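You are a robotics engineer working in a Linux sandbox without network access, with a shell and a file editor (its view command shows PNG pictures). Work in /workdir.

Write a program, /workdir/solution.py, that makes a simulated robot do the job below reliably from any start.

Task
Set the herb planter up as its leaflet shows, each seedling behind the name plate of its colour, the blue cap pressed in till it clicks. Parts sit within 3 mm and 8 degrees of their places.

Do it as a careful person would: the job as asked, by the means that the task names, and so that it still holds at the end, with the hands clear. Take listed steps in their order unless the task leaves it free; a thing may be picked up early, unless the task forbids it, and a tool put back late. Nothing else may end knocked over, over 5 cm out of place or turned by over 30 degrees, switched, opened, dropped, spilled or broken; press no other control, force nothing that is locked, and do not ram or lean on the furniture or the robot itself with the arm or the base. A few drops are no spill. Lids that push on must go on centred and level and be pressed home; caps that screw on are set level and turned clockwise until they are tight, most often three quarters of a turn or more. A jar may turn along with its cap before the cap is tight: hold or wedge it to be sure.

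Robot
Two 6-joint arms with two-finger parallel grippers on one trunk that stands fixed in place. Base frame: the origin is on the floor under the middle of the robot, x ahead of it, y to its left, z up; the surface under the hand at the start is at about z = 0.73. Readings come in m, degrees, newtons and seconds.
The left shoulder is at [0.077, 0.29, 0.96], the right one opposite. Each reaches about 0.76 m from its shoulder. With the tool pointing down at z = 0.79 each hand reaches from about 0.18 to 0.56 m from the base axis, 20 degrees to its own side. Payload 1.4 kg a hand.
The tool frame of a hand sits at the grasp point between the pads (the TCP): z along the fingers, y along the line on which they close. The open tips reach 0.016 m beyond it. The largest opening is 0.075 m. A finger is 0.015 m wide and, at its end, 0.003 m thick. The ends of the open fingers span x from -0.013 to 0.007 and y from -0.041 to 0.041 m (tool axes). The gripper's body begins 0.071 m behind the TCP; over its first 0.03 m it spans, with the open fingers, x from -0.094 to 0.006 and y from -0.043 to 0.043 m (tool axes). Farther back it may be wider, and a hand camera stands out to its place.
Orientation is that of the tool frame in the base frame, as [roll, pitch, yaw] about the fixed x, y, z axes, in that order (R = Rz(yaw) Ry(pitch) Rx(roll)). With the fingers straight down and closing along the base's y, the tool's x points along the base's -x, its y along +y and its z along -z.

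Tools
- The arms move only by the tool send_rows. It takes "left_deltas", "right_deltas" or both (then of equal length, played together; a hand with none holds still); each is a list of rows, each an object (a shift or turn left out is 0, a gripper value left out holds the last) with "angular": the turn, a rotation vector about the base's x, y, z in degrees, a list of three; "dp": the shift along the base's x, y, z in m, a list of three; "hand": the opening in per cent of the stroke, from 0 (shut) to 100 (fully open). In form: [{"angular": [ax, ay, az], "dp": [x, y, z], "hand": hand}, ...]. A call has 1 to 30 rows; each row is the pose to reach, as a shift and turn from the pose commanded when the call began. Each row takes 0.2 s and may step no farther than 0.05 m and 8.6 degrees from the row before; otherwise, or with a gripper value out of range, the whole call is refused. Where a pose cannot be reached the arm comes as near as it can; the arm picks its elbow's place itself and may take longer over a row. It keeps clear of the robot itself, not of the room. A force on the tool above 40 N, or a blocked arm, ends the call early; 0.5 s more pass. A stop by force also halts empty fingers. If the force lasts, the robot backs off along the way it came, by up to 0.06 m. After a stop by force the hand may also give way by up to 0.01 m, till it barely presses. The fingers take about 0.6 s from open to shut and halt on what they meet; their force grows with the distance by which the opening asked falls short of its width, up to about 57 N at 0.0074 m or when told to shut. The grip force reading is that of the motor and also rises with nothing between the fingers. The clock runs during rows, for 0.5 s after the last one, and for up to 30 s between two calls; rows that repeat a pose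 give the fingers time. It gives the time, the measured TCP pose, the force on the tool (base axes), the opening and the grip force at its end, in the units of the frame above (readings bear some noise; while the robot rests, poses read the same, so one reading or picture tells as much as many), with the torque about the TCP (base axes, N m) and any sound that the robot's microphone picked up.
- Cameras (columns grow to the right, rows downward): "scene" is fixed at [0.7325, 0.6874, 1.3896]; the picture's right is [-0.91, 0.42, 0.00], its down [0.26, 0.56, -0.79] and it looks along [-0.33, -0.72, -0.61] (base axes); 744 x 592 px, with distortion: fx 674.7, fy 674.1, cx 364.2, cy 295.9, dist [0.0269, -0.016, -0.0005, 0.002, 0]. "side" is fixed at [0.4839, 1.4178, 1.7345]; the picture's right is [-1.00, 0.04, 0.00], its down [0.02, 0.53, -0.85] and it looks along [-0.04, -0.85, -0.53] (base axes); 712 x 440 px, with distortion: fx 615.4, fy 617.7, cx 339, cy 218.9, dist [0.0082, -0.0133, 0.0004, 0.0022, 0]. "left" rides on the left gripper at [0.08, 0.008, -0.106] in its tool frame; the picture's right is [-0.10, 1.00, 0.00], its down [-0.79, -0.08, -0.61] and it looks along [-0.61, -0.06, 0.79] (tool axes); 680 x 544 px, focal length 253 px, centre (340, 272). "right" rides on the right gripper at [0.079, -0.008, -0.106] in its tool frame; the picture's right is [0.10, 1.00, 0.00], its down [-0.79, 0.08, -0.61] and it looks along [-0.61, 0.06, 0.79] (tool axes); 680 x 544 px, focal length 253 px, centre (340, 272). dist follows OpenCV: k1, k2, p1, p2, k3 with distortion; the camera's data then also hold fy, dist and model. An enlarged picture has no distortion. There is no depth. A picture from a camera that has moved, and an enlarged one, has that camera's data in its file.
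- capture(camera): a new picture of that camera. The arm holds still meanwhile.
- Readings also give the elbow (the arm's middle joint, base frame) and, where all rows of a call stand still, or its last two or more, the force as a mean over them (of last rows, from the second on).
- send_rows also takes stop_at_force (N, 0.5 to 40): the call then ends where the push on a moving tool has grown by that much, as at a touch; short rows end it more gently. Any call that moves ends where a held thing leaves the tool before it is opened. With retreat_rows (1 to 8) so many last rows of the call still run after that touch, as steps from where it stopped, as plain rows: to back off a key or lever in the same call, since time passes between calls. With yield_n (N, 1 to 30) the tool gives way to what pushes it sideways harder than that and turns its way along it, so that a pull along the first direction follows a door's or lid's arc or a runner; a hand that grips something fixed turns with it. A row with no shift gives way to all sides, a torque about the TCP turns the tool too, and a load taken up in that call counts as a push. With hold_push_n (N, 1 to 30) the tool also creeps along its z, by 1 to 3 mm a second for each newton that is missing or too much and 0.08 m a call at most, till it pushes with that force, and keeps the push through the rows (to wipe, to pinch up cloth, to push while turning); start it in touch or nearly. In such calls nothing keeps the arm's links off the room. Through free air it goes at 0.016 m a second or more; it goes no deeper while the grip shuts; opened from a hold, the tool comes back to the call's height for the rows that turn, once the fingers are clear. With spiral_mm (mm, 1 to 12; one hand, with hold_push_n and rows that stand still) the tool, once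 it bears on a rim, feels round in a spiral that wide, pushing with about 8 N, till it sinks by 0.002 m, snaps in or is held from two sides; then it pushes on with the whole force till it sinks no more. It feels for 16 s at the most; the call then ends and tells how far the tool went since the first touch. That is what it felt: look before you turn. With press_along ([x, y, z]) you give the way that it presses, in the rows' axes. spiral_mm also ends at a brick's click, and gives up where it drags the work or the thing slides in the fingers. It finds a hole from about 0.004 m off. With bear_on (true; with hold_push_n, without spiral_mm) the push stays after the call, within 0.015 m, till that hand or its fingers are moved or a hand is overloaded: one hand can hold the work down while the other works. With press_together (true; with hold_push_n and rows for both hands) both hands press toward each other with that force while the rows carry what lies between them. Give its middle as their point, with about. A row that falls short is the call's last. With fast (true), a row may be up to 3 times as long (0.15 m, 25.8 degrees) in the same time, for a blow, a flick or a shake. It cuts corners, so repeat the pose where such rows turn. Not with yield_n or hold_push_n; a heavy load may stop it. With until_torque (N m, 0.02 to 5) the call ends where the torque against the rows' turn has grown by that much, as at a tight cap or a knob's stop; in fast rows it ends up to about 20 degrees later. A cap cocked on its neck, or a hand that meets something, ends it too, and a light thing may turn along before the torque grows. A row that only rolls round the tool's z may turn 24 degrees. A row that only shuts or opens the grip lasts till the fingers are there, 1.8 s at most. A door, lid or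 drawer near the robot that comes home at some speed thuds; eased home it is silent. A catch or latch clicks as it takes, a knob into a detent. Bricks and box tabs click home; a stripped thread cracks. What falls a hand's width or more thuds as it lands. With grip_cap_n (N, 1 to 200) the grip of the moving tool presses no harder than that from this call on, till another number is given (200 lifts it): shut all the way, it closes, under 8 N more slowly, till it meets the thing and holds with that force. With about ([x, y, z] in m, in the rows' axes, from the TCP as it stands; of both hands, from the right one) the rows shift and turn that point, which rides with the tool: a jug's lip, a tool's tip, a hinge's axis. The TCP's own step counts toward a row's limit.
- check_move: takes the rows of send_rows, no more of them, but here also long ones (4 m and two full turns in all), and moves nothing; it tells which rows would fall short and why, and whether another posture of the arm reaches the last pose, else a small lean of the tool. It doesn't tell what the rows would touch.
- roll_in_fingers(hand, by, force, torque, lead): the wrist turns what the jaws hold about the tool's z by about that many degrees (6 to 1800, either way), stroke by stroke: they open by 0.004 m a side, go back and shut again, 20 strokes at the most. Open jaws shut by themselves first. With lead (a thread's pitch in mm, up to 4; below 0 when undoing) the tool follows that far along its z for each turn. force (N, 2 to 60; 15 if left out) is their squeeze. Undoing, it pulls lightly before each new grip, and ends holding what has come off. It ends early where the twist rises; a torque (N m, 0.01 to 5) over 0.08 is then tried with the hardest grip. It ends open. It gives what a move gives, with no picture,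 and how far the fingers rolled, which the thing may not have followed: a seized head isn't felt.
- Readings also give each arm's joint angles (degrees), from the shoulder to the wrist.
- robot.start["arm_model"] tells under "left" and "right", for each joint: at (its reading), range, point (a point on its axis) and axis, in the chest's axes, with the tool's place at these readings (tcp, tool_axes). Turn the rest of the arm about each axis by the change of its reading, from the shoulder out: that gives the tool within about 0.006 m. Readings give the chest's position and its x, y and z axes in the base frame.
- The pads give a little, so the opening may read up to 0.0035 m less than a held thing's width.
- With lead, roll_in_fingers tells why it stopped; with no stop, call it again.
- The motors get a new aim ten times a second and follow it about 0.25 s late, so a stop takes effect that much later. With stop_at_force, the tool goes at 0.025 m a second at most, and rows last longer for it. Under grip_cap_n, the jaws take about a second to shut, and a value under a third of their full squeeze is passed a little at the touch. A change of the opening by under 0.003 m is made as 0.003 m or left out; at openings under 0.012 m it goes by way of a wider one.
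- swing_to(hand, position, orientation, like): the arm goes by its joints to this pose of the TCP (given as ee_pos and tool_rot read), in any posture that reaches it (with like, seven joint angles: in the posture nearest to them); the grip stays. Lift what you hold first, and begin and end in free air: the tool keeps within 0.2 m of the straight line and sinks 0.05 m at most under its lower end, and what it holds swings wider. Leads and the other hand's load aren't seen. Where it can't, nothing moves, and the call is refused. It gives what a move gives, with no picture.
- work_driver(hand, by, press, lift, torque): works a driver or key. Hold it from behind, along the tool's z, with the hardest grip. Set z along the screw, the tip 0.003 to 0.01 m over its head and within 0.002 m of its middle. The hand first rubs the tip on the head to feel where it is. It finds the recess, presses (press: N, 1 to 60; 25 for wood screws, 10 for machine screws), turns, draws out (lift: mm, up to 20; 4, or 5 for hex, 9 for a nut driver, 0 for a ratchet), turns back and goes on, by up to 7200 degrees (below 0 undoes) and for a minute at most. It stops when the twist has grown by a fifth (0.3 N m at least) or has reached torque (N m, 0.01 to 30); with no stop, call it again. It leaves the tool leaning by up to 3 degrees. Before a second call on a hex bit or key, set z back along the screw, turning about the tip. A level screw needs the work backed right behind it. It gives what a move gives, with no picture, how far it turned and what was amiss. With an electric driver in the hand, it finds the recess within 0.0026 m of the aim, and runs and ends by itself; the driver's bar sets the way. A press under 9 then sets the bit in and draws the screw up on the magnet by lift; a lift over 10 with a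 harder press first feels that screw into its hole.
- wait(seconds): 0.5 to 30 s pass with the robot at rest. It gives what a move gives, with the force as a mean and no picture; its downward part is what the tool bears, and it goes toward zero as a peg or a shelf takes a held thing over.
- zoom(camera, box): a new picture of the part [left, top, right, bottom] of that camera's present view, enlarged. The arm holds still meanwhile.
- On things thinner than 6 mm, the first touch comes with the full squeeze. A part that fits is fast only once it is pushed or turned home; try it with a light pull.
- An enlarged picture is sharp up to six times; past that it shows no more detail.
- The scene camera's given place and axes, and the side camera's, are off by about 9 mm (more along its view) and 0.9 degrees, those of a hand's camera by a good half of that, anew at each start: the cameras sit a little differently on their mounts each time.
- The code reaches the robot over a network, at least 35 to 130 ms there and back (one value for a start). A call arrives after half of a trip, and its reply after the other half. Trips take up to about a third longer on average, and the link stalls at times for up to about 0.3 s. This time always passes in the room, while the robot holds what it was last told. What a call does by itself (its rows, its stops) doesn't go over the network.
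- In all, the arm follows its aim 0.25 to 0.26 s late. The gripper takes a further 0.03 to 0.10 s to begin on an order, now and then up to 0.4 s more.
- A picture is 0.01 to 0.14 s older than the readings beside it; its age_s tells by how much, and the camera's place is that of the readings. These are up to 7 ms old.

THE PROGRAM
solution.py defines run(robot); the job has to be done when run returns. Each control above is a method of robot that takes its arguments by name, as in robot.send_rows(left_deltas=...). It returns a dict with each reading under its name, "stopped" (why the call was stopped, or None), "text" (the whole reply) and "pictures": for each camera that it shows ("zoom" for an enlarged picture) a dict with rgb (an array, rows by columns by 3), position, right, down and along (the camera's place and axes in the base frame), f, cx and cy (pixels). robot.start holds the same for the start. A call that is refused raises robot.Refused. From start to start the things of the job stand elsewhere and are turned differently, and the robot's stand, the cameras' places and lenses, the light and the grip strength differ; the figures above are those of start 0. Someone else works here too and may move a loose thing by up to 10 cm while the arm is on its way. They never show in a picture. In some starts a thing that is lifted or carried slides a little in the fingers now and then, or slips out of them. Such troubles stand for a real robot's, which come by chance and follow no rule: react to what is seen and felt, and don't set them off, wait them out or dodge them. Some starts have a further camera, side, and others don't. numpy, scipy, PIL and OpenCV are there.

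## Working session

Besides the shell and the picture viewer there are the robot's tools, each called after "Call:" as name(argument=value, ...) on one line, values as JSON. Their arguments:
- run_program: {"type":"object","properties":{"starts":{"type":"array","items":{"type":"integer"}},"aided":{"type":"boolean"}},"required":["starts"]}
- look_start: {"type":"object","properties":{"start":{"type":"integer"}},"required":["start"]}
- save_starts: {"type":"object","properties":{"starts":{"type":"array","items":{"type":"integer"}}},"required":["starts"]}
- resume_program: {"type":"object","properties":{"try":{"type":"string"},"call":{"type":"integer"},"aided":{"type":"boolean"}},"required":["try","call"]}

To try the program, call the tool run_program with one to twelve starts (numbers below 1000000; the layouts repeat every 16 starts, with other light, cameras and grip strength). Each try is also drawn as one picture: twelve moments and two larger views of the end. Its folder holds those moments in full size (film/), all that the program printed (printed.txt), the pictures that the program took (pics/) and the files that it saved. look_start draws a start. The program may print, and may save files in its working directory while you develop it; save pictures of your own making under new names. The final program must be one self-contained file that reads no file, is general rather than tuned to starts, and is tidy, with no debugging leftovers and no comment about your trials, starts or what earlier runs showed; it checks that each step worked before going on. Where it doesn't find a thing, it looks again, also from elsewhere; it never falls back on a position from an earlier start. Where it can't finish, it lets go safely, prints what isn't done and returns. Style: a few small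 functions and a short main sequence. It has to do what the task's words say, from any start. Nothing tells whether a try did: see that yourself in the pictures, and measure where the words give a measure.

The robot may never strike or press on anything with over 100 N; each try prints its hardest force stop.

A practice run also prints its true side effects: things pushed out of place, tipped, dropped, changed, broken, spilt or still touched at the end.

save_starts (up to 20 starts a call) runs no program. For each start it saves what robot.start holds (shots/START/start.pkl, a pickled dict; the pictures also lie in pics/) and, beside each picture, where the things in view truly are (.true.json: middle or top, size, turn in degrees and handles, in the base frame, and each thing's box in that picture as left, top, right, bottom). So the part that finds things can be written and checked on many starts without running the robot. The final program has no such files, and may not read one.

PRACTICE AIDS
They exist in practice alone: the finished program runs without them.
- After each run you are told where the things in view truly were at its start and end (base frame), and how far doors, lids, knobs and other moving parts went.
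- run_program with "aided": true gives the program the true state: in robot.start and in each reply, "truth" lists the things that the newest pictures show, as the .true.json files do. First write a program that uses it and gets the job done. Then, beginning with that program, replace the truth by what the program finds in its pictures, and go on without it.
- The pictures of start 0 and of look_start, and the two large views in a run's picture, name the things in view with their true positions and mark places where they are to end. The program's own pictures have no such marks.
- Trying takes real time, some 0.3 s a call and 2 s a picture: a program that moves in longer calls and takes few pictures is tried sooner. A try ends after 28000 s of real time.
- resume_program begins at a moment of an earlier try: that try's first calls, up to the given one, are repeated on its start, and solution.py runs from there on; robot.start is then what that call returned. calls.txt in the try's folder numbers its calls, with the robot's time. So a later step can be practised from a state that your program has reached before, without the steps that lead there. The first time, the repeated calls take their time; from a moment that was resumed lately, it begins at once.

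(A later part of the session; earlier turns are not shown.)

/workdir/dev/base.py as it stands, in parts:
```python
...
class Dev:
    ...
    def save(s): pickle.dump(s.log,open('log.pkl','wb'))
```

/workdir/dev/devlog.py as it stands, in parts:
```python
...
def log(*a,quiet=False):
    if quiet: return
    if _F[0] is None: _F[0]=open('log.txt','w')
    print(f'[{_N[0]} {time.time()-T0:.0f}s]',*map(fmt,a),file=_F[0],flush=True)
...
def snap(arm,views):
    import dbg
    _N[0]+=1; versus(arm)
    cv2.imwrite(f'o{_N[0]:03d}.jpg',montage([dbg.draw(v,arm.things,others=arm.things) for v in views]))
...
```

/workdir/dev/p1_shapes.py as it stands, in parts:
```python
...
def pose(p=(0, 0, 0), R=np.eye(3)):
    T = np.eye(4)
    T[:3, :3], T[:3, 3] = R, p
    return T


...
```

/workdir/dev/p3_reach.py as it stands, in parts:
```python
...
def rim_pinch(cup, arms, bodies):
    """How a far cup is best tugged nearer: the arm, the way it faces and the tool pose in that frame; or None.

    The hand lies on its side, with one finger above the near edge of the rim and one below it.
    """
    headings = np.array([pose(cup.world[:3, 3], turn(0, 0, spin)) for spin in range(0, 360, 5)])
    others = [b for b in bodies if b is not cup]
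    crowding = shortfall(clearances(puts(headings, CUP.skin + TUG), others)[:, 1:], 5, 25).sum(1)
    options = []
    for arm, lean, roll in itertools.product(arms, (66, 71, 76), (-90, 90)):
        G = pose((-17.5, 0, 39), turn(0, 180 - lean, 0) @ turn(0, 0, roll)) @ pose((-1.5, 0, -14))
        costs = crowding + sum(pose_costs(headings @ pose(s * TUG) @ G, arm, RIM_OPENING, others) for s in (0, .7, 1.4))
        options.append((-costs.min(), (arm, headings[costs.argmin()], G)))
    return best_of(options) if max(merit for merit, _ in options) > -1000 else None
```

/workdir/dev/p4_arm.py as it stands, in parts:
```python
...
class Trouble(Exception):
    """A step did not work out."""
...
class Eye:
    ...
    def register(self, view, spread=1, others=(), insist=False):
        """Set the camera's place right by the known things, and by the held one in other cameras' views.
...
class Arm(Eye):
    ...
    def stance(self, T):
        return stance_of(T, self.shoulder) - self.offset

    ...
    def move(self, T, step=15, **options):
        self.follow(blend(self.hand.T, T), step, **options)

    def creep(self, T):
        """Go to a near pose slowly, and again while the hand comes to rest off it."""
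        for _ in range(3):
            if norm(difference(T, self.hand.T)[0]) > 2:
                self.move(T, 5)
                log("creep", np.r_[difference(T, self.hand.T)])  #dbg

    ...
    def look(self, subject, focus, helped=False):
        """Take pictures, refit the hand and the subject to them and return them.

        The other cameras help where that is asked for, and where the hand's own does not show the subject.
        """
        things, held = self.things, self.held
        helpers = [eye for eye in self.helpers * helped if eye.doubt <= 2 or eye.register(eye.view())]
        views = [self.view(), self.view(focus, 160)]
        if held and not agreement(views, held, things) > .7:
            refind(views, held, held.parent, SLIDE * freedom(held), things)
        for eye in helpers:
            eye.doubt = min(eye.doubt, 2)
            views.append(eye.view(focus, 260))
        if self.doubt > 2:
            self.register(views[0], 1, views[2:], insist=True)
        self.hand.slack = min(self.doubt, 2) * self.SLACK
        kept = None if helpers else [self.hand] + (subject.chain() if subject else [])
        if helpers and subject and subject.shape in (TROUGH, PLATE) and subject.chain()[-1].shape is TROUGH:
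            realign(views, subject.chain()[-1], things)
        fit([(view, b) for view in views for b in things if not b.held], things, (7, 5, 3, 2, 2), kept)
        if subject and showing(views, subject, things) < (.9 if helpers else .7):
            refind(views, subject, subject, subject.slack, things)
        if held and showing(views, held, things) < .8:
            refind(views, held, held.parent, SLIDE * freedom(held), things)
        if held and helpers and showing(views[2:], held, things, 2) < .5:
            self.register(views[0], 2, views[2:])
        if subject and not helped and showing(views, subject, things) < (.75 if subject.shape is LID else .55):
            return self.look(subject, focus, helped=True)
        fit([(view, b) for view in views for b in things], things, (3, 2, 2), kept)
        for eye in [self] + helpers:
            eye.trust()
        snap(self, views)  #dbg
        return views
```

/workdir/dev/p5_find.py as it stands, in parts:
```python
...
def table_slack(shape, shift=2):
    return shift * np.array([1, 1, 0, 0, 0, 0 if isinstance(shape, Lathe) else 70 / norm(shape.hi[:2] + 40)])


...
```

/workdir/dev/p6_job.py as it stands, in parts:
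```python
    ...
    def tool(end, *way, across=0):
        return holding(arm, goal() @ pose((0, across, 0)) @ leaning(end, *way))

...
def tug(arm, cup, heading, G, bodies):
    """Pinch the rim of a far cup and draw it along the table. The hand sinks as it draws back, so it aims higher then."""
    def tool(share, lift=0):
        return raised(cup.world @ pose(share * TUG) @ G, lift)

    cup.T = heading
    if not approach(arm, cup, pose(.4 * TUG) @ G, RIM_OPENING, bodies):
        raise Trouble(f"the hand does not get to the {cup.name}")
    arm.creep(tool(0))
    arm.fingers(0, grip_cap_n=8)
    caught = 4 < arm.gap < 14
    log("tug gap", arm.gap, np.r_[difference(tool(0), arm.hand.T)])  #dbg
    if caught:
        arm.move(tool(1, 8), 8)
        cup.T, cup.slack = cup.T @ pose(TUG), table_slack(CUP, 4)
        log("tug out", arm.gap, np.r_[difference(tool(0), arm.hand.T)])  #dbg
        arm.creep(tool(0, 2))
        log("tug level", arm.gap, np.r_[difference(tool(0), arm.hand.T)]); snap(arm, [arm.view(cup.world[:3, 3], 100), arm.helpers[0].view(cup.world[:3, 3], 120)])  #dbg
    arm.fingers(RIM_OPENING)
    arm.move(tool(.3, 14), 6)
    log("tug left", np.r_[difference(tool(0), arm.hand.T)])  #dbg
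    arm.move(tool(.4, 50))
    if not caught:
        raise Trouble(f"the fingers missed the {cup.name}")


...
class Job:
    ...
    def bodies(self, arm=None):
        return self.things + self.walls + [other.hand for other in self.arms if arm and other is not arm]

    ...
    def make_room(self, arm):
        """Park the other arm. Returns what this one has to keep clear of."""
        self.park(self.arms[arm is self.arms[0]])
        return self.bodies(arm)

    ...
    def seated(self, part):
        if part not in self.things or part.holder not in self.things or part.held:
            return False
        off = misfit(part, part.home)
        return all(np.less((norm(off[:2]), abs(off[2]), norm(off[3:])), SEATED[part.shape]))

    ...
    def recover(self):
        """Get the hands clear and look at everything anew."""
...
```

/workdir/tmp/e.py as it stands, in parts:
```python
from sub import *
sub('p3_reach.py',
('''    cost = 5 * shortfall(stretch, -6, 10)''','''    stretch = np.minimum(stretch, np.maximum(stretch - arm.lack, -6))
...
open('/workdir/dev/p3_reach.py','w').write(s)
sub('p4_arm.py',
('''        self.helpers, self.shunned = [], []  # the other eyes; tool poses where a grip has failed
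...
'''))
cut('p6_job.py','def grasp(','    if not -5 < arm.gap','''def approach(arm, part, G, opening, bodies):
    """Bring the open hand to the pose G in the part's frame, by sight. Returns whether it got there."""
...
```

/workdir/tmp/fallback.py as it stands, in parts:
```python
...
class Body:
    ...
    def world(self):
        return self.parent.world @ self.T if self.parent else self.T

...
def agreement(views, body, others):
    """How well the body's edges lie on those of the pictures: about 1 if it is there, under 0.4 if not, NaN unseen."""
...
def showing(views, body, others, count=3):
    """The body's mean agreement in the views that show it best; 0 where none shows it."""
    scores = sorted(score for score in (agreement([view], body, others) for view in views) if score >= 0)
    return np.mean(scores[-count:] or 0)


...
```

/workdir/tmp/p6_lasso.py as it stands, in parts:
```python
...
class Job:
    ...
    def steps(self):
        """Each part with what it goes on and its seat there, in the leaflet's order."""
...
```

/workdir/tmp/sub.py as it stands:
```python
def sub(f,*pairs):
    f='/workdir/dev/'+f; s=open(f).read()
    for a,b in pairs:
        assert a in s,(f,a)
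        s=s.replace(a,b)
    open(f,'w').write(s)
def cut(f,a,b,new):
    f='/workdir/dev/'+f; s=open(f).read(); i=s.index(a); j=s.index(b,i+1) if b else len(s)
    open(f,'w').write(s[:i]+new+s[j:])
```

View /workdir/runs/047_start205/o005.jpg

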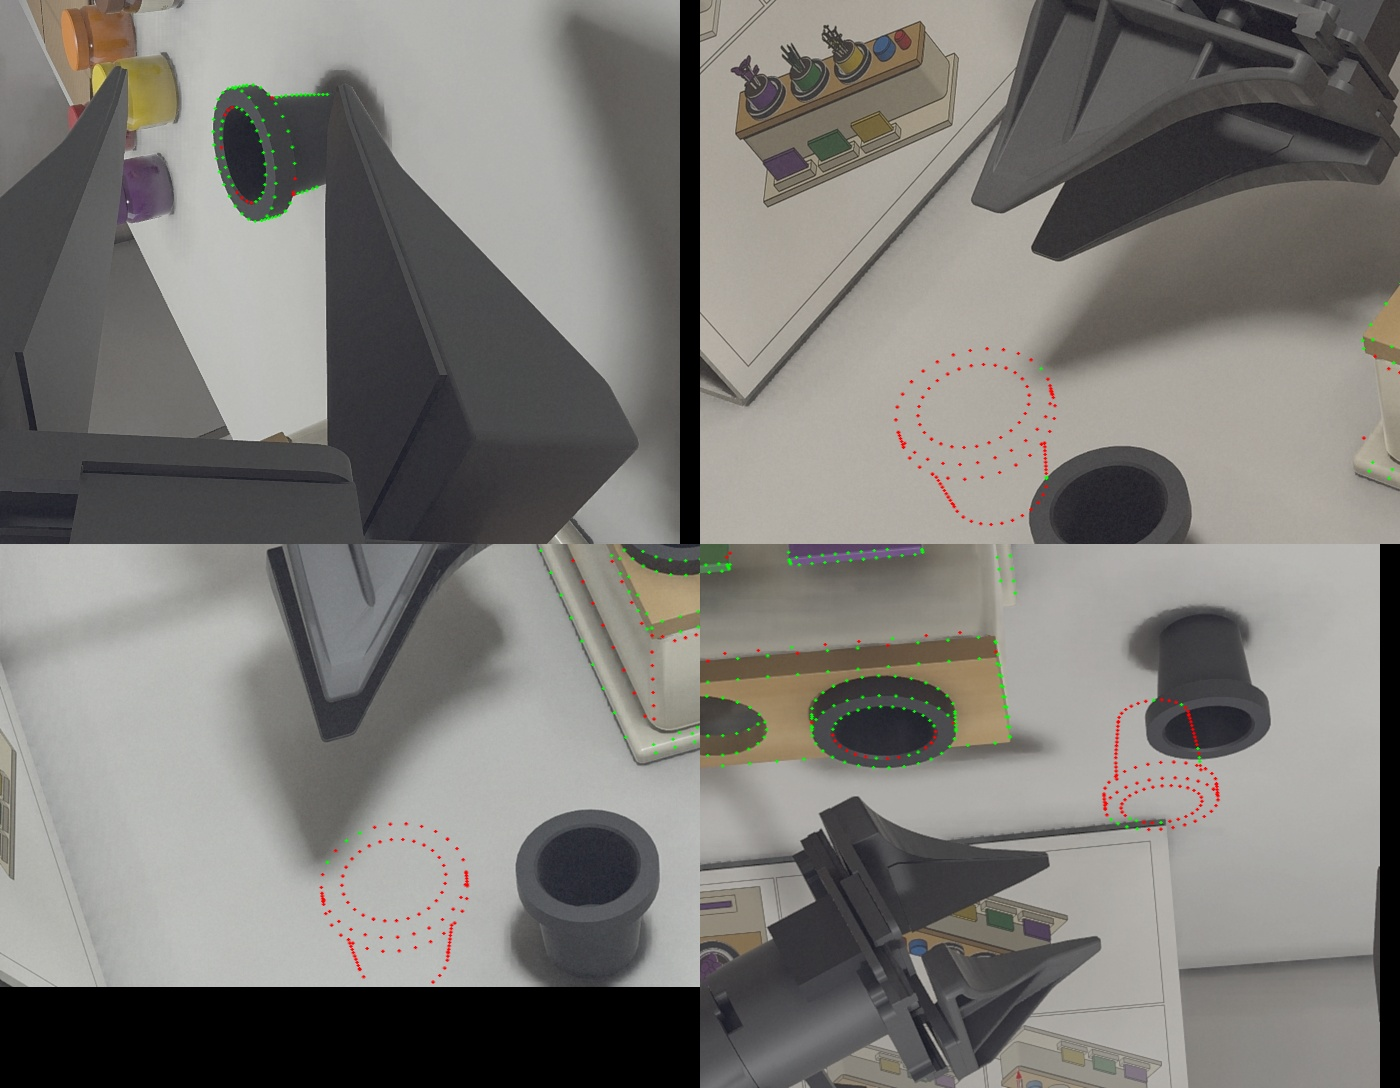

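View /workdir/runs/047_start205/film.png

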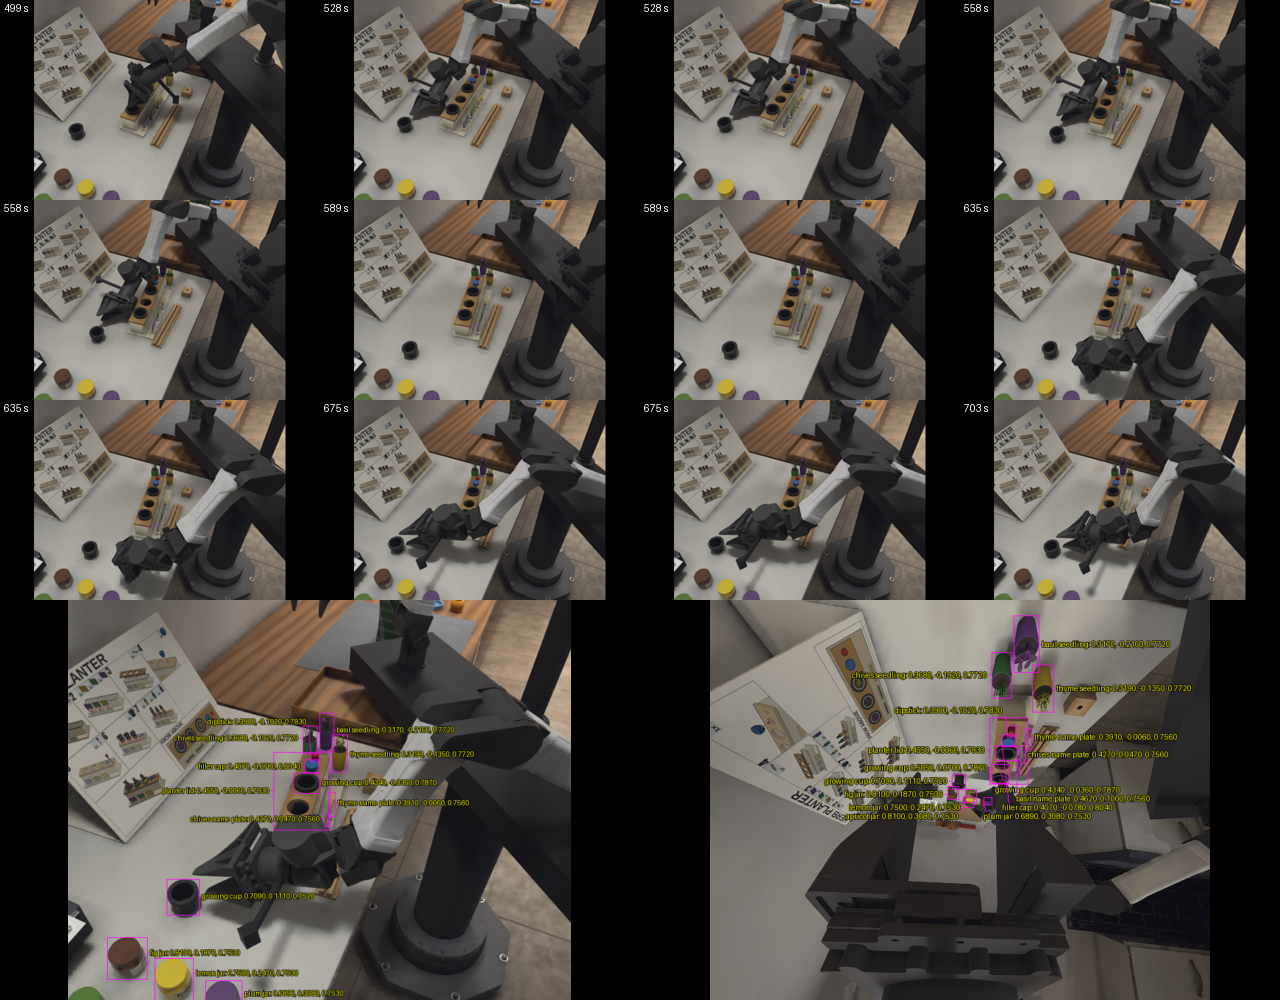

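```bash
cd /workdir; cat dev/p2_fit.py dev/p5_find.py
```

```text
from p1_shapes import *
from devlog import log  #dbg
# ---------------------------------------------------------------- fitting shapes to pictures


class Body:
    """A thing, hand or camera: a pose on the table or on a parent body, and how far a fit may shift it."""

    def __init__(self, T, shape=None, parent=None, slack=0, name="", colour=None):
        self.T, self.shape, self.parent, self.name, self.colour = T, shape, parent, name, colour
        self.slack = np.zeros(6) + slack

    def chain(self):
        return [self] + (self.parent.chain() if self.parent else [])

    @property
    def world(self):
        return self.parent.world @ self.T if self.parent else self.T

    @property
    def held(self):
        return any(isinstance(b.shape, Hand) for b in self.chain())

    def attach(self, parent):
        self.T, self.parent = inv(parent.world) @ self.world if parent else self.world, parent


class View:
    """A picture without distortion, the camera that took it, and the bodies that may hide things in it."""

    def __init__(self, picture, camera=None, hiders=(), white=None):
        self.rgb, self.f = picture["rgb"], picture["f"]
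        self.centre = np.array([picture["cx"], picture["cy"]]) - .5
        if "dist" in picture:
            K = np.array([[self.f, 0, self.centre[0]], [0, self.f, self.centre[1]], [0, 0, 1]])
            lens = K.copy()
            lens[1, 1] = picture["fy"]
            self.rgb = cv2.undistort(self.rgb, lens, np.array(picture["dist"]), None, K)
        self.size = np.array(self.rgb.shape[1::-1])
        self.soft = cv2.GaussianBlur(self.rgb.astype(np.float32), (0, 0), .8) + 25
        self.camera, self.hiders = camera or Body(camera_pose(picture)), list(hiders)
        self.white, self.pyramid = table_colour(self.rgb) if white is None else white, []

    def maps(self, level):
        """Evidence for edges in eight directions and for each colour, halved in size `level` times."""
        if not self.pyramid:
            self.pyramid.append(np.array(edge_maps(np.log(self.soft)) + colour_maps(self.rgb / self.white)))
        while len(self.pyramid) <= level:
            self.pyramid.append(np.array([cv2.pyrDown(m) for m in self.pyramid[-1]]))
        self.pyramid[level][:, [0, -1]] = self.pyramid[level][:, :, [0, -1]] = 0
        return self.pyramid[level]

    def evidence(self, Q, kinds, level):
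        """What the maps of these kinds hold where the camera sees the points Q."""
        maps, uv = self.maps(level), self.pixels(Q)
        u, v = np.moveaxis(np.clip(uv / 2 ** level + .5, 0, np.array(maps.shape[:0:-1]) - 1).astype(int), -1, 0)
        return np.minimum(maps[kinds, v, u] * np.where(kinds < 8, 1.4 ** level, 1), 1)

    def pixels(self, Q):
        return Q[..., :2] / np.maximum(Q[..., 2:], 1) * self.f + self.centre

    def project(self, P):
        return self.pixels(put(inv(self.camera.world), P))

    def inside(self, uv, border=4):
        return (uv > border).all(-1) & (uv < self.size - 1 - border).all(-1)


HUES = {"purple": (268, 30, .17), "green": (135, 40, .15), "yellow": (50, 10, .33), "blue": (218, 16, .22),
        "red": (357, 16, .28), "wood": (31, 10, .2), "cream": (50, 30, .035)}
COLOURS = [*HUES, "black"]


def table_colour(rgb):
    pixels = rgb[::4, ::4].reshape(-1, 3)
    return np.median(pixels[pixels.min(1) >= np.percentile(pixels.min(1), 85)], 0).astype(np.float32)


def colour_maps(balanced):
    hue, sat, value = cv2.split(cv2.cvtColor(cv2.GaussianBlur(balanced, (0, 0), .8), cv2.COLOR_RGB2HSV))
    maps = [np.clip(3 - 2.5 * np.abs((hue - h + 180) % 360 - 180) / width, 0, 1) * np.clip(2.5 * sat / s - 2, 0, 1)
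            for h, width, s in HUES.values()]
    maps[-1] *= np.clip((.24 - sat) * 15, 0, 1)
    return maps + [np.clip((.46 - value) * 8, 0, 1) * np.clip((.42 - sat) * 8, 0, 1)]


def edge_maps(log):
    gx, gy = cv2.Sobel(log, -1, 1, 0) / 8, cv2.Sobel(log, -1, 0, 1) / 8
    xx, xy, yy = (cv2.GaussianBlur(cv2.transform(m, np.ones((1, 3))), (0, 0), .7) for m in (gx * gx, gx * gy, gy * gy))
    strength, direction = np.sqrt(xx + yy), np.arctan2(2 * xy, xx - yy)
    crest = np.clip((strength - .008) * 40, 0, 1) * np.clip(3 * strength / (cv2.dilate(strength, np.ones((5, 5))) + 1e-6) - 1.5, 0, 1)
    return [crest * np.clip(2.2 * np.cos(direction - k * np.pi / 4) - 1, 0, 1) for k in range(8)]


def camera_pose(picture):
    axes = np.array([picture["right"], picture["down"], picture["along"]]).T
    return pose(1000 * np.array(picture["position"]), Rotation.from_matrix(axes).as_matrix())


def hidden(P, eye, shape, margin):
    """Which points the shape hides from the eye, all in the shape's frame."""
    length = norm(eye - P)
    ray = (eye - P) / length[:, None] + 1e-9
    cuts = np.stack([(shape.lo - 2 - P) / ray, (shape.hi + 2 - P) / ray])
    t, end = np.maximum(cuts.min(0).max(1), 1.), np.minimum(cuts.max(0).min(1), length - 5)
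    result, live = np.zeros(len(P), bool), np.flatnonzero(t < end)
    while len(live):
        steps = t[live, None] + np.arange(12) * 1.3
        d = shape.dist(P[live, None] + steps[..., None] * ray[live, None])
        result[live] = ((d < np.minimum(margin, .4 * steps - 1.5).clip(-.25)) & (steps < end[live, None])).any(1)
        t[live] = steps[:, -1] + np.maximum(1.3, .7 * d[:, -1])
        live = live[~result[live] & (t[live] < end[live])]
    return result


def in_sight(view, body, P, others):
    """Which of the body's points show in the view; without others, just which of them face the camera."""
    eye, W = view.camera.world[:3, 3], put(body.world, P)
    if others is None:
        return ~hidden(P, put(inv(body.world), eye), body.shape, -.25)
    seen = view.inside(view.project(W)) & (put(inv(view.camera.world), W)[:, 2] > 20)
    for other in [body] + [b for b in [*view.hiders, *others] if b is not body]:
        back = inv(other.world)
        if seen.any():
            seen[seen] = ~hidden(put(back, W[seen]), put(back, eye), other.shape, -.25 if other is body else 1.2)
    return seen


def edge_samples(view, body):
    """The body's edge points in the camera frame, their pixels and the edges' normals in the picture."""
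    T = inv(view.camera.world) @ body.world
    E = body.shape.edges(inv(T)[:3, 3])
    Q = put(T, E[:, :3])
    uv = view.pixels(Q)
    along = view.pixels(Q + E[:, 3:] @ T[:3, :3].T) - uv
    return E[:, :3], Q, uv, along[:, ::-1] * (1, -1) / (norm(along)[:, None] + 1e-9)


def find_edges(view, uv, normal, reach):
    """The offset of the likeliest edge along each normal, and how clear it is."""
    s = np.arange(-reach - 1, reach + 1.01, .5)
    profile = 0
    for k in (-2.4, -1.2, 0, 1.2, 2.4):
        at = (uv[:, None] + s[:, None] * normal[:, None] + k * normal[:, None, ::-1] * (1, -1)).astype(np.float32)
        profile += cv2.remap(view.soft, at[..., 0], at[..., 1], cv2.INTER_CUBIC, borderMode=cv2.BORDER_REPLICATE)
    g, s = norm((profile[:, 2:] - profile[:, :-2]) / profile.mean(1, keepdims=True)), s[2:-2]
    a, b, c = g[:, :-2], g[:, 1:-1], g[:, 2:]
    merit = ((b >= a) & (b > c)) * np.sqrt(np.minimum(b, .25)) * np.exp(-(s / reach) ** 2)
    best = np.arange(len(uv)), merit.argmax(1)
    a, b, c = a[best], b[best], c[best]
    offset = s[best[1]] + .25 * np.clip((a - c) / np.minimum(a - 2 * b + c, -1e-9), -1, 1)
    return offset, np.clip((b - .015) / .05, 0, 1) * (merit[best] > 0)


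def pixel_slopes(view, body, Q, normal, free):
    """How each edge sample moves along its normal as the free bodies shift and turn."""
    pull = view.f / Q[:, 2:] * np.c_[normal, -(normal * Q[:, :2]).sum(1) / Q[:, 2]]
    J = np.zeros((len(Q), len(free), 6))
    for k, b in enumerate(free):
        sign = (b in body.chain()) - (b in view.camera.chain())
        if sign:
            T = inv(b.world) @ view.camera.world
            local = pull @ T[:3, :3].T
            J[:, k] = sign * np.c_[local, np.radians(np.cross(put(T, Q), local))]
    return J.reshape(len(Q), -1)


@contextmanager
def keeping(pairs, *kept):
    """Of the bodies that these (view, body) pairs hang on, all but the kept ones go back to where they were."""
    poses = {b: b.T for view, body in pairs for b in view.camera.chain() + body.chain() if b not in kept}
    yield
    for b, T in poses.items():
        b.T = T


def fit(pairs, others=(), reaches=(8, 5, 3, 2, 2), kept=None, anchors=None):
    """Shift every body that has slack until the edges of the (view, body) pairs lie on those of the pictures.

    If some are named as kept, the rest go back to where they were. Slack counts from a body's anchor, if it has one.
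    """
    free = list({id(b): b for v, body in pairs for b in v.camera.chain() + body.chain() if b.slack.any()}.values())
    origin, stiffness = [(anchors or {}).get(b, b.T) for b in free], np.maximum(np.ravel([b.slack for b in free]), 1e-4) ** -2.
    seen = {}
    for round_, reach in enumerate(reaches):
        rows = {}
        for k, (view, body) in enumerate(pairs):
            P, Q, uv, normal = edge_samples(view, body)
            if round_ in (0, len(reaches) - 2):
                seen[k] = in_sight(view, body, P, others)
            if seen[k].any():
                Q, uv, normal = Q[seen[k]], uv[seen[k]], normal[seen[k]]
                rows[k] = (pixel_slopes(view, body, Q, normal, free), *find_edges(view, uv, normal, reach))
        if not rows or not free:
            break
        J, offset, clear = (np.concatenate(column) for column in zip(*rows.values()))
        x, dx = np.ravel([untwist(inv(T) @ b.T) for T, b in zip(origin, free)]), np.zeros(J.shape[1])
        for sharpness in (2, 2.4, 2.8, 3.2, 3.6):
            w = clear / (1 + ((offset - J @ dx) * sharpness / reach) ** 2) ** 2 / max(1, reach / 3) ** 2
            dx = np.linalg.solve(J.T @ (J * w[:, None]) + np.diag(stiffness), J.T @ (w * offset) - stiffness * x)
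        for b, step in zip(free, dx.reshape(-1, 6)):
            b.T = b.T @ twist(step)
    for b, T in zip(free, origin):
        b.T = b.T if kept is None or b in kept else T


def agreement(views, body, others):
    """How well the body's edges lie on those of the pictures: about 1 if it is there, under 0.4 if not, NaN unseen."""
    hits = []
    for view in views:
        P, Q, uv, normal = edge_samples(view, body)
        seen = in_sight(view, body, P, others)
        if seen.any():
            near = np.clip(.45 * view.f / Q[seen, 2], 1.2, 2.6)
            offset, clear = find_edges(view, uv[seen], normal[seen], 2 + int(near.mean() > 1.6))
            hits += list((np.abs(offset) < near) * clear)
    return sum(hits) / (len(hits) + 2) / (.6 if body.shape is TROUGH else .9) if len(hits) > 7 else np.nan


def certainty(views, body, others):
    """How surely the thing is there, going by its edges and its colour in the two views that show it best."""
    scores = []
    for view in views:
        P = body.shape.painted[in_sight(view, body, body.shape.painted, others)]
        if len(P) > max(3, len(body.shape.painted) / 12):
            paint = view.evidence(put(inv(view.camera.world) @ body.world, P), 8 + COLOURS.index(body.colour), 0)
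            scores.append(agreement([view], body, others) * min(1, .25 + 1.3 * paint.mean() ** .5))
    scores = sorted(score for score in scores if score >= 0)
    return np.mean(scores[-2:]) - .1 * (len(scores) < min(2, len(views))) if scores else np.nan


def marks(view, body, others, most):
    """Points of the body that show, in the camera frame, with the kind of evidence that each should meet."""
    P, Q, _, normal = edge_samples(view, body)
    kinds = np.round(np.arctan2(normal[:, 1], normal[:, 0]) * 8 / np.pi).astype(int) % 8
    found = [(Q, kinds, in_sight(view, body, P, others))]
    if body.colour:
        P = body.shape.painted
        found.append((put(inv(view.camera.world) @ body.world, P), np.full(len(P), 8 + COLOURS.index(body.colour)),
                      in_sight(view, body, P, others)))
    picks = [np.flatnonzero(seen) for _, _, seen in found]
    picks = [k[np.linspace(0, len(k) - 1, min(len(k), n)).astype(int)] for k, n in zip(picks, (most, most // 2))]
    return (np.concatenate([column[i][k] for column, k in zip(found, picks)]) for i in (0, 1))


def twists(X):
    T = np.tile(np.eye(4), (len(X), 1, 1))
    T[:, :3, :3], T[:, :3, 3] = Rotation.from_rotvec(X[:, 3:], degrees=True).as_matrix(), X[:, :3]
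    return T


def shifted(view, mover, Q, changes):
    """The camera-frame points Q after each of these changes to the mover."""
    A = inv(view.camera.world) @ mover.world
    T = (A @ (np.linalg.inv(changes) if mover in view.camera.chain() else changes) @ inv(A)).astype(np.float32)
    return Q.astype(np.float32) @ T[:, :3, :3].transpose(0, 2, 1) + T[:, None, :3, 3]


def search(pairs, mover, others=()):
    """Shift one body, well beyond its slack, to where the pairs agree best with their pictures, coarse to fine."""
    found = [(view, *marks(view, body, others, 400 // len(pairs) + 20)) for view, body in pairs]
    found = [entry for entry in found if len(entry[1])]
    if not found:
        return
    probes = twists(np.vstack([np.zeros(6), np.diag(mover.slack) / 10]))
    moves = np.hstack([view.pixels(shifted(view, mover, Q, probes)).reshape(7, -1) for view, Q, _ in found])
    metric = 100 * (moves[1:] - moves[0]) @ (moves[1:] - moves[0]).T / moves.shape[1]
    top = int(np.clip(np.log2(np.sqrt(np.trace(metric))) - .5, 1, 4))
    random = np.random.default_rng(0)
    X = random.normal(size=(2000, 6)) * random.uniform(.3, 1.8, (2000, 1)) * (mover.slack > 0)
    for level in [*np.repeat(range(top, 0, -1), 2), 0, 0]:
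        changes = twists(X * mover.slack)
        score = np.hstack([view.evidence(shifted(view, mover, Q, changes), kinds, level) for view, Q, kinds in found])
        X = X[np.argsort(.002 * (X ** 2).sum(1) - score.mean(1))[:30]]
        steps = random.multivariate_normal(np.zeros(6), np.linalg.inv(metric * 3 / 4 ** level + 2 * np.eye(6)), 600)
        X = np.vstack([X, np.tile(X, (20, 1)) + steps * (mover.slack > 0)])
    mover.T = mover.T @ twist(X[0] * mover.slack)


def best_of(tries):
    return max(tries, key=lambda entry: entry[0])[1]


def showing(views, body, others, count=3):
    """The body's mean agreement in the views that show it best; 0 where none shows it."""
    scores = sorted(score for score in (agreement([view], body, others) for view in views) if score >= 0)
    return np.mean(scores[-count:] or 0)


def refind(views, body, mover, slack, others):
    """Search for a better pose of the body by shifting the mover, and keep it if it is clearly better."""
    pairs, kept, tries = [(view, body) for view in views], mover.slack, []
    for wide in (False, True):
        mover.slack = slack if wide else kept
        if wide:
            search(pairs, mover, others)
        fit(pairs, others, (4, 3, 2), [mover])
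        tries.append((np.nan_to_num(agreement(views, body, others)) - .08 * wide, mover.T))
    log("refind", body.name, tries[0][0], tries[1][0] + .08, untwist(inv(tries[0][1]) @ tries[1][1]))  #dbg
    mover.T, mover.slack = best_of(tries), kept


def realign(views, trough, others):
    """A fit of the trough can be off by a wall's thickness along its length, so try it from both sides too."""
    pairs, tries = [(view, b) for view in views for b in others if trough in b.chain()], []
    for shift in (0, -4, 4):
        with keeping(pairs):
            trough.T = start = trough.T @ pose((shift, 0, 0))
            fit(pairs, others, (3, 2))
            tries.append((showing(views, trough, others, len(views)) - .02 * bool(shift), start))
    log("realign", np.array([100 * t[0] for t in tries]).round(), quiet=tries[0][0] > max(t[0] for t in tries[1:]) + .04)  #dbg
    trough.T = best_of(tries)
from p4_arm import *
# ---------------------------------------------------------------- finding things on the table

HERBS = {"basil": "purple", "chives": "green", "thyme": "yellow"}
LEAFLET = [[f"{herb} plate" for herb in HERBS], ["lid"], ["cap"], ["dipstick"], ["cup 1", "cup 2", "cup 3"],
           [f"{herb} seedling" for herb in HERBS]]
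# For each kind of part: how deep it goes into its seat and its play there.
DEPTH = {PLATE: 10, LID: 7.2, CAP: 6.7, STICK: 52, CUP: 35.8, POT: 40}
PLAY = {PLATE: .6, LID: 1, CAP: .3, STICK: .7, CUP: 2, POT: 2.3}
CUP_RIM_Z = LID_Z[1] + CUP.top - DEPTH[CUP]
SETTLED = np.array([1, 1, .5, .5, .5, 1])  # the slack of a part that has been seen in its seat
MIDDLE = np.array([470, 0, 750.])


class Thing(Body):
    """A thing of the kit. A part has a holder that it goes on, and its seat's mouth there."""

    def __init__(self, name, shape, colour, holder=None, mouth=None):
        super().__init__(None, shape, name=name, colour=colour)
        self.holder, self.seat, self.troubles = holder, holder and raised(pose(mouth), -DEPTH[shape]), 0

    @property
    def home(self):
        return self.holder.world @ self.seat


def new_kit():
    """The things by name, in the order in which they are looked for."""
    trough = Thing("trough", TROUGH, "cream")
    lid = Thing("lid", LID, "wood", trough, (0, 0, RIM_Z))
    cups = [Thing(f"cup {k + 1}", CUP, "black", lid, (x, 0, LID_Z[1])) for k, x in enumerate(CUP_X)]
    things = [trough, lid, Thing("rack", RACK, "wood"), Thing("cap", CAP, "blue", lid, (CAP_X, 0, LID_Z[1])),
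              Thing("dipstick", STICK, "red", lid, (STICK_X, 0, LID_Z[1])), Thing("dipstick block", STAND, "wood"), *cups,
              *[Thing(f"{herb} seedling", POT, HERBS[herb], lid, (x, 0, CUP_RIM_Z)) for herb, x in zip(HERBS, CUP_X)],
              *[Thing(f"{herb} plate", PLATE, HERBS[herb], trough, (x, SLOT_Y, SLOT_Z)) for herb, x in zip(HERBS, CUP_X)]]
    return {thing.name: thing for thing in things}


def table_slack(shape, shift=2):
    return shift * np.array([1, 1, 0, 0, 0, 0 if isinstance(shape, Lathe) else 70 / norm(shape.hi[:2] + 40)])


def seat_slack(shape):
    return np.array([1.5, .6, 3, 3, 7, 1] if shape is PLATE else [PLAY[shape]] * 2 + [3, 3, 3, 1])


def places(body, kit, known):
    """Where such a thing can stand: rough poses, each with the shifts to try from it and their step."""
    rack, stick = kit["rack"], kit["dipstick"]
    if body.shape is PLATE:
        return [(raised(rack.world, 6), grid(range(-90, 91, 4), [0], [0]) @ rack.world[:3, :3].T, 4)] * (rack in known)
    if body.shape is STAND:
        return [(pose((*stick.world[:2, 3], TABLE), turn(0, 0, spin)), np.zeros((1, 3)), 4)
                for spin in range(0, 90, 10)] * (stick in known)
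    spins, step = {TROUGH: (360, 9), LID: (360, 9), RACK: (180, 9)}.get(body.shape, (1, 4.5))
    shifts = grid(*[np.arange(-90, 90, step)] * 2, [0])
    middles = list(grid(range(220, 761, 180), range(-360, 361, 180), [TABLE + 6 * (body.shape is STICK)]))
    middles += [body.home[:3, 3]] if body.shape is LID and body.T is not None and body.holder in known else []
    return [(pose(middle, turn(0, 0, spin)), shifts, step) for middle in middles for spin in range(0, spins, 8)]


def scan(views, body, places, known):
    """The likeliest poses of the thing, from a coarse look at every place."""
    found = []
    for body.T, shifts, step in places:
        scores = []
        for view in views:
            back = inv(view.camera.world)
            Q, kinds = marks(view, body, None, 60)
            level = int(np.clip(np.log2(step * view.f / norm(put(back, body.T[:3, 3]))) - .5, 0, 4))
            evidence = view.evidence((Q + (shifts @ back[:3, :3].T)[:, None]).astype(np.float32), kinds, level)
            scores.append(np.sqrt(evidence[:, kinds < 8].mean(1) * (evidence[:, kinds >= 8].mean(1) + .02)))
        score = np.mean(scores, 0)
        found += [(score[k], pose(shifts[k]) @ body.T) for k in np.argsort(-score)[:3000 // len(places)]]
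    picked = []
    for _, T in sorted(found, key=lambda entry: -entry[0]):
        if len(picked) < 8 and all(norm(T[:3, 3] - U[:3, 3]) > 25 or T[:3, 0] @ U[:3, 0] < .9 for U in picked):
            picked += [] if taken(body, T, known) else [T]
    return picked


def rate(views, body, others):
    """The thing's certainty when each camera may give a little."""
    pairs = [(view, body) for view in views]
    with keeping(pairs):
        fit(pairs, others, (3, 2))
        return certainty(views, body, others)


def taken(body, T, known):
    """Whether the middle of the thing, at the pose T, would lie within another one."""
    middle = put(T, (body.shape.lo + body.shape.hi) / 2)
    return any(box_dist(put(inv(b.world), middle), b.shape.lo, b.shape.hi) < 4
               for b in known if b.shape is not STICK and body not in b.chain())


def in_seat(views, part, known):
    """Whether the part shows at its seat. It is then left there, in the pose that fits best."""
    part.T, part.parent, part.slack = part.seat, part.holder, seat_slack(part.shape)
    refind(views, part, part, part.slack, known)
    part.slack = np.minimum(part.slack, SETTLED)
    log("seat", part.name, rate(views, part, known))  #dbg
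    return rate(views, part, known) > .8


def find(views, body, kit, known):
    """Look for a thing at its seat and all over the table, and add it to the known ones if it is there."""
    if body.T is not None and body.holder in known and in_seat(views, body, known):
        return known.append(body)
    least = {POT: .84, TROUGH: .95}.get(body.shape, .7)  # jars can look much like pots, the leaflet's foot like a trough
    best, body.parent = (least, None), None
    tried = []  #dbg
    for body.T in scan(views, body, places(body, kit, known), known):
        body.slack = table_slack(body.shape, 6)
        search([(view, body) for view in views], body, known)
        sure = rate(views, body, known)
        tried.append(f"{sure:.2f}@{body.T[0, 3]:.0f},{body.T[1, 3]:.0f}")  #dbg
        if sure > best[0] and not taken(body, body.T, known):
            best = sure, body.T
        if best[0] > max(.9, least + .1):
            break
    log("find", body.name, len(views), best[0], *tried)  #dbg
    if best[1] is not None:
        body.T, body.slack = best[1], table_slack(body.shape)
        known.append(body)


def adjust(views, known, anchors, shift=None):
    """Fit the cameras and all known things together. With a shift, things may move that far on the table."""
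    slacks = {body: body.slack for body in known}
    for body in known:
        body.slack = table_slack(body.shape, shift) if shift else body.slack
    fit([(view, b) for view in views for b in known if not b.held], known, (4, 3, 3, 2, 2), anchors=anchors)
    for body, slack in slacks.items():
        body.slack = slack


def take_stock(sights, kit, known):
    """Bring the known things up to date from one new view of each eye."""
    first, anchors, views = not known, {eye.mover: eye.mover.T for eye, _ in sights}, []
    for eye, view in sights:
        if not known or eye.doubt <= 2 or eye.register(view, 1 + first):
            views.append(view)
            adjust(views, known, anchors, 40 * first)
        for body in kit.values():
            if first and len(known) < 6 and body not in known and body.shape is not TROUGH:  # too faint for one view
                find(views, body, kit, known)
                adjust(views, known, anchors, 40)
    for body in [b for b in kit.values() if not b.held]:
        if body in known and not any(b.name and b not in known for b in body.chain()):
            least = .8 if body.shape in (TROUGH, LID) else .6  # long things also fit partly where they are not
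            if certainty(views, body, known) < least + .1:
                refind(views, body, body, 2 * body.slack, known)
            if not certainty(views, body, known) < least:
                continue
        if body in known:
            log("lost", body.name, certainty(views, body, known))  #dbg
            known.remove(body)
        find(views, body, kit, known)
    adjust(views, known, anchors, 10 * first)
    for eye, view in sights:
        if view in views and known:
            eye.trust()
    snap(eye, views)  #dbg
```

```bash
cd /workdir/tmp; python3 - <<'E'
from sub import *
sub('p4_arm.py',
("""        The other cameras help where that is asked for, and where the hand's own does not show the subject.
        \"\"\"""","""        The other cameras help where that is asked for, and where the hand's own does not show the subject. They also
        do where it shows nothing else, as a move of the subject would then pass for an error of the hand.
        \"\"\""""),
("""        if self.doubt > 2:
            self.register(views[0], 1, views[2:], insist=True)
""","""        believed, alone = self.hand.T, False
        if self.doubt > 2:
            self.register(views[0], 1, views[2:], insist=True)
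            alone = not any(agreement(views[:1], b, things) > .5 for b in things if b is not subject and not b.held)
"""),
("""        if subject and not helped and showing(views, subject, things) < (.75 if subject.shape is LID else .55):
            return self.look(subject, focus, helped=True)
""","""        if subject and not helped and (alone or showing(views, subject, things) < (.75 if subject.shape is LID else .55)):
            log("help", alone)  #dbg
            self.hand.T = believed
            return self.look(subject, focus, helped=True)
        if subject and alone and 0 < showing(views[2:], subject, things, 1) < .5:
            snap(self, views)  #dbg
            self.hand.T = believed
            raise Trouble(f"the {subject.name} is not where it was")
"""))
sub('p3_reach.py',("pose((-17.5, 0, 39)","pose((-17.5, 0, 39.5)"))
sub('p6_job.py',("arm.move(tool(1, 8), 8)","arm.move(tool(1, 4), 8)"),("arm.creep(tool(0, 2))","arm.creep(tool(0, 1))"))
E
cat > ../dev/labjob.py <<'E'
from p6_job import *
def main(job):
    cup=[c for c in job.steps[4] if not job.seated(c)][0]
    for k in range(4):
        try:
            found=rim_pinch(cup,job.arms,job.bodies())
            if not found: log("no pinch"); break
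            before=cup.world.copy(); arm=found[0]
            log("TUG",arm.name,np.degrees(np.arcsin(-found[2][2,2])),before[:3,3],arm.stance(found[1]@found[2]))
            tug(arm,cup,*found[1:],job.make_room(arm))
            cup.slack=table_slack(CUP,4)
            v=arm.look(cup,cup.world[:3,3],helped=True)
            log("RESULT",showing(v,cup,job.things),"moved",cup.world[:3,3]-before[:3,3])
        except Trouble as t:
            log("TROUBLE",t); job.recover()
E
```

```text
(no output)
```

Call:
resume_program(try="045_start205", call=452)

```text
start 205: the program ran to its end; ended at 655 s after 131 calls; force stops 0; side effects: none; picture: runs/048_start205/film.png
truly, at the start (base frame, m): planter lid middle [0.585, -0.151, 0.738], turned 36.0 degrees; growing cup middle [0.599, 0.225, 0.752], turned -54.0 degrees; basil seedling middle [0.317, -0.216, 0.772], turned -137.0 degrees; basil name plate middle [0.366, 0.035, 0.754], turned -137.0 degrees; growing cup middle [0.695, 0.112, 0.752], turned -116.0 degrees; chives seedling middle [0.368, -0.192, 0.772], turned -148.0 degrees; chives name plate middle [0.475, 0.138, 0.754], turned -137.0 degrees; growing cup middle [0.747, 0.019, 0.752], turned 21.0 degrees; thyme seedling middle [0.319, -0.135, 0.772], turned -150.0 degrees; thyme name plate middle [0.421, 0.087, 0.754], turned -137.0 degrees; dipstick middle [0.272, -0.048, 0.77], turned -130.0 degrees; filler cap middle [0.246, -0.138, 0.74], turned -155.0 degrees; dipstick block middle [0.272, -0.048, 0.744], turned -130.0 degrees; planter trough middle [0.464, -0.025, 0.761], turned -135.0 degrees; label rack middle [0.421, 0.087, 0.738], turned -137.0 degrees; wooden tray middle [0.17, -0.339, 0.747], turned -135.0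 degrees
truly, at the end (base frame, m): planter lid middle [0.473, -0.036, 0.793], turned -135.0 degrees; growing cup middle [0.447, -0.062, 0.787], turned -54.0 degrees; basil seedling middle [0.317, -0.216, 0.772], turned -137.0 degrees; basil name plate middle [0.5, 0.067, 0.756], turned -135.0 degrees; growing cup middle [0.539, 0.029, 0.787], turned -127.0 degrees; chives seedling middle [0.368, -0.192, 0.772], turned -148.0 degrees; chives name plate middle [0.455, 0.022, 0.756], turned -135.0 degrees; growing cup middle [0.666, 0.122, 0.752], turned 22.0 degrees; thyme seedling middle [0.319, -0.135, 0.772], turned -150.0 degrees; thyme name plate middle [0.41, -0.023, 0.756], turned -135.0 degrees; dipstick middle [0.391, -0.119, 0.783], turned -142.0 degrees; filler cap middle [0.412, -0.097, 0.804], turned 145.0 degrees; plum jar middle [0.689, 0.308, 0.753], turned -153.0 degrees; lemon jar middle [0.75, 0.247, 0.753], turned -135.0 degrees; label rack middle [0.421, 0.087, 0.738], turned -137.0 degrees; fig jar middle [0.81, 0.187, 0.753], turned -117.0 degrees
```

```bash
cd /workdir; grep -v moving runs/048_start205/log.txt | cut -c1-170 | head -70
```

```text
[0 1s] TUG right 24.00 [748.4  20.8 730. ] [  22.5  576.  -114.7  116.5  -18.5  -95.7]
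[0 10s] help True
[1 17s] pick 5 0.99 [ 9.4 -5.6 42.9 -2.1  1.2 -1.3] [ 0.5  1.7 -0.7  0.8  0.7 -4.3]
[2 20s] pick 2 0.96 [-1.4  1.6  0.1 -0.2 -0.2 -0.1] [ 0.5  1.4 -1.5  0.5  0.6 -4.2]
[2 21s] creep [ 2.9  0.9  6.4  0.5 -1.8  0.4]
[2 22s] creep [ 0.3 -0.1 -1.   0.   0.   0.4]
[2 26s]   ! stopped in row 2 (right hand): the held thing left the tool; the commanded pose is now the measured one stopped in row 2 (right hand): the held thing left the
[2 26s] tug gap 0.00 [ 0.4  0.  -0.9 -0.1  0.   0.5]
[2 29s] tug left [-14.6 -13.2   6.8  -0.6   1.1  -0.1]
[2 30s] TROUBLE the fingers missed the cup 2
[2 41s] refind cup 2 0.52 1.00 [ 7.5 -1.6 -0.   0.  -0.  -0. ]
[3 42s] TUG right 24.00 [754.3  28.7 730. ] [  23.4  583.8 -113.8  115.8  -17.9  -95.1]
[3 48s] register right False [16.] [ 3.4  7.5  3.9 -0.3  1.  -0.5]
[3 48s] register right False [38.] [14.4 25.9  8.1 -4.3  5.8  3.3]
[3 48s] register right False [8.] [ 3.8  1.3  2.9 -0.1  0.5 -0.1]
[3 48s] refind cup 2 0.33 0.38 [ 1.3  0.6  0.  -0.   0.   0. ]
[3 48s] help True
[3 52s] register right False [16.] [ 6.9  8.5  2.5  0.5 -0.7  0.6]
[3 52s] register right False [24.] [35.5 -4.1  2.4 -0.2  2.6 -1.7]
[3 52s] register right False [10.] [ 3.8  2.   3.6 -0.4  0.6 -0.2]
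[3 53s] refind cup 2 0.09 0.10 [ 3.8  3.3 -0.  -0.  -0.  -0. ]
[4 53s] TROUBLE the cup 2 is not where it was
[4 63s] refind cup 2 0.04 0.10 [ 7.2 18.1 -0.   0.   0.   0. ]
[4 63s] lost cup 2 0.03
[4 63s] refind cup 2 0.35 0.51 [ 1.4  0.9 -7.  -3.2  2.3  0.2]
[4 63s] seat cup 2 0.54
[4 64s] find cup 2 4 1.01 1.01@721,89
[5 65s] TUG left 24.00 [720.7  89.  730. ] [  -6.5  542.  -113.   114.1   31.1  -68.6]
[5 73s] help True
[6 76s] pick 5 0.99 [-1.4  0.6 42.8 -0.3  0.7  0.8] [ 0.2  9.4 -7.8  3.8 -1.7 -7.5]
[7 81s] pick 2 1.00 [ 1.2 -0.7  0.5  0.3  0.1 -0. ] [ 0.1  9.7 -7.5  3.9 -1.7 -7.5]
[7 82s] creep [ 2.3  0.5  2.5 -0.5 -1.2  0. ]
[7 83s] creep [-0.1 -0.5 -0.9 -0.3  0.2  0.1]
[7 85s] tug gap 9.90 [ 0.5 -1.6 -0.8 -0.3  0.1  0.4]
[7 87s] tug out 10.20 [-2.1  1.4 -4.8  0.3  2.2  1. ]
[7 89s] creep [-0.1  1.   0.8  0.1 -0.1 -0.2]
[7 89s] tug level 10.20 [-0.1  1.   1.8  0.1 -0.1 -0.2]
[8 94s] tug left [-13.5  11.2  13.1   0.   -0.1  -0.2]
[8 100s] refind cup 2 0.34 0.38 [ 4.  1. -0. -0.  0. -0.]
[9 100s] TROUBLE the cup 2 is not where it was
[9 111s] refind cup 2 0.16 0.97 [30.  -2.7 -0.   0.   0.  -0. ]
[10 112s] TUG left 24.00 [693.3 105.6 730. ] [  -6.5  501.6 -112.4  112.7   26.6  -71.4]
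[10 118s] help True
[11 121s] pick 5 0.99 [-0.1  3.  43.5 -0.4  0.7 -3.2] [ 1.2 19.8 -7.4  5.2  2.5 -4.9]
[12 125s] pick 2 0.98 [ 2.   1.3  0.1 -0.1 -0.   0.1] [ 1.3 19.7 -7.4  5.   2.6 -5.1]
[12 127s] creep [ 1.  -0.9  3.9 -0.1 -1.3  0. ]
[12 127s] creep [ 0.5 -0.6  0.2 -0.1  0.1  0.1]
[12 129s] tug gap 9.90 [ 0.6 -1.3 -1.3 -0.1  0.4  0.2]
[12 131s] tug out 9.90 [-1.   1.7 -3.8  0.1  2.1  0.7]
[12 133s] creep [ 0.1  0.5 -0.4  0.1 -0.   0.4]
[12 133s] tug level 9.90 [ 0.1  0.5  0.6  0.1 -0.   0.4]
[13 137s] tug left [-14.8   9.8  14.2  -0.1   0.    0. ]
[13 143s] refind cup 2 0.21 0.45 [ 7.7  4.8 -0.   0.  -0.   0. ]
[14 143s] RESULT 0.68 moved [-40.4  32.8   0. ]
```

```bash
cd /workdir; python3 - <<'E'
from PIL import Image
d='/workdir/runs/048_start205/'
ims=[Image.open(d+f'o0{n:02d}.jpg') for n in (8,13)]
W=Image.new('RGB',(1400,1088)); W.paste(ims[0],(0,0)); W.paste(ims[1],(0,544)); W.save('tmp/a.png')
E
```

```text
(no output)
```

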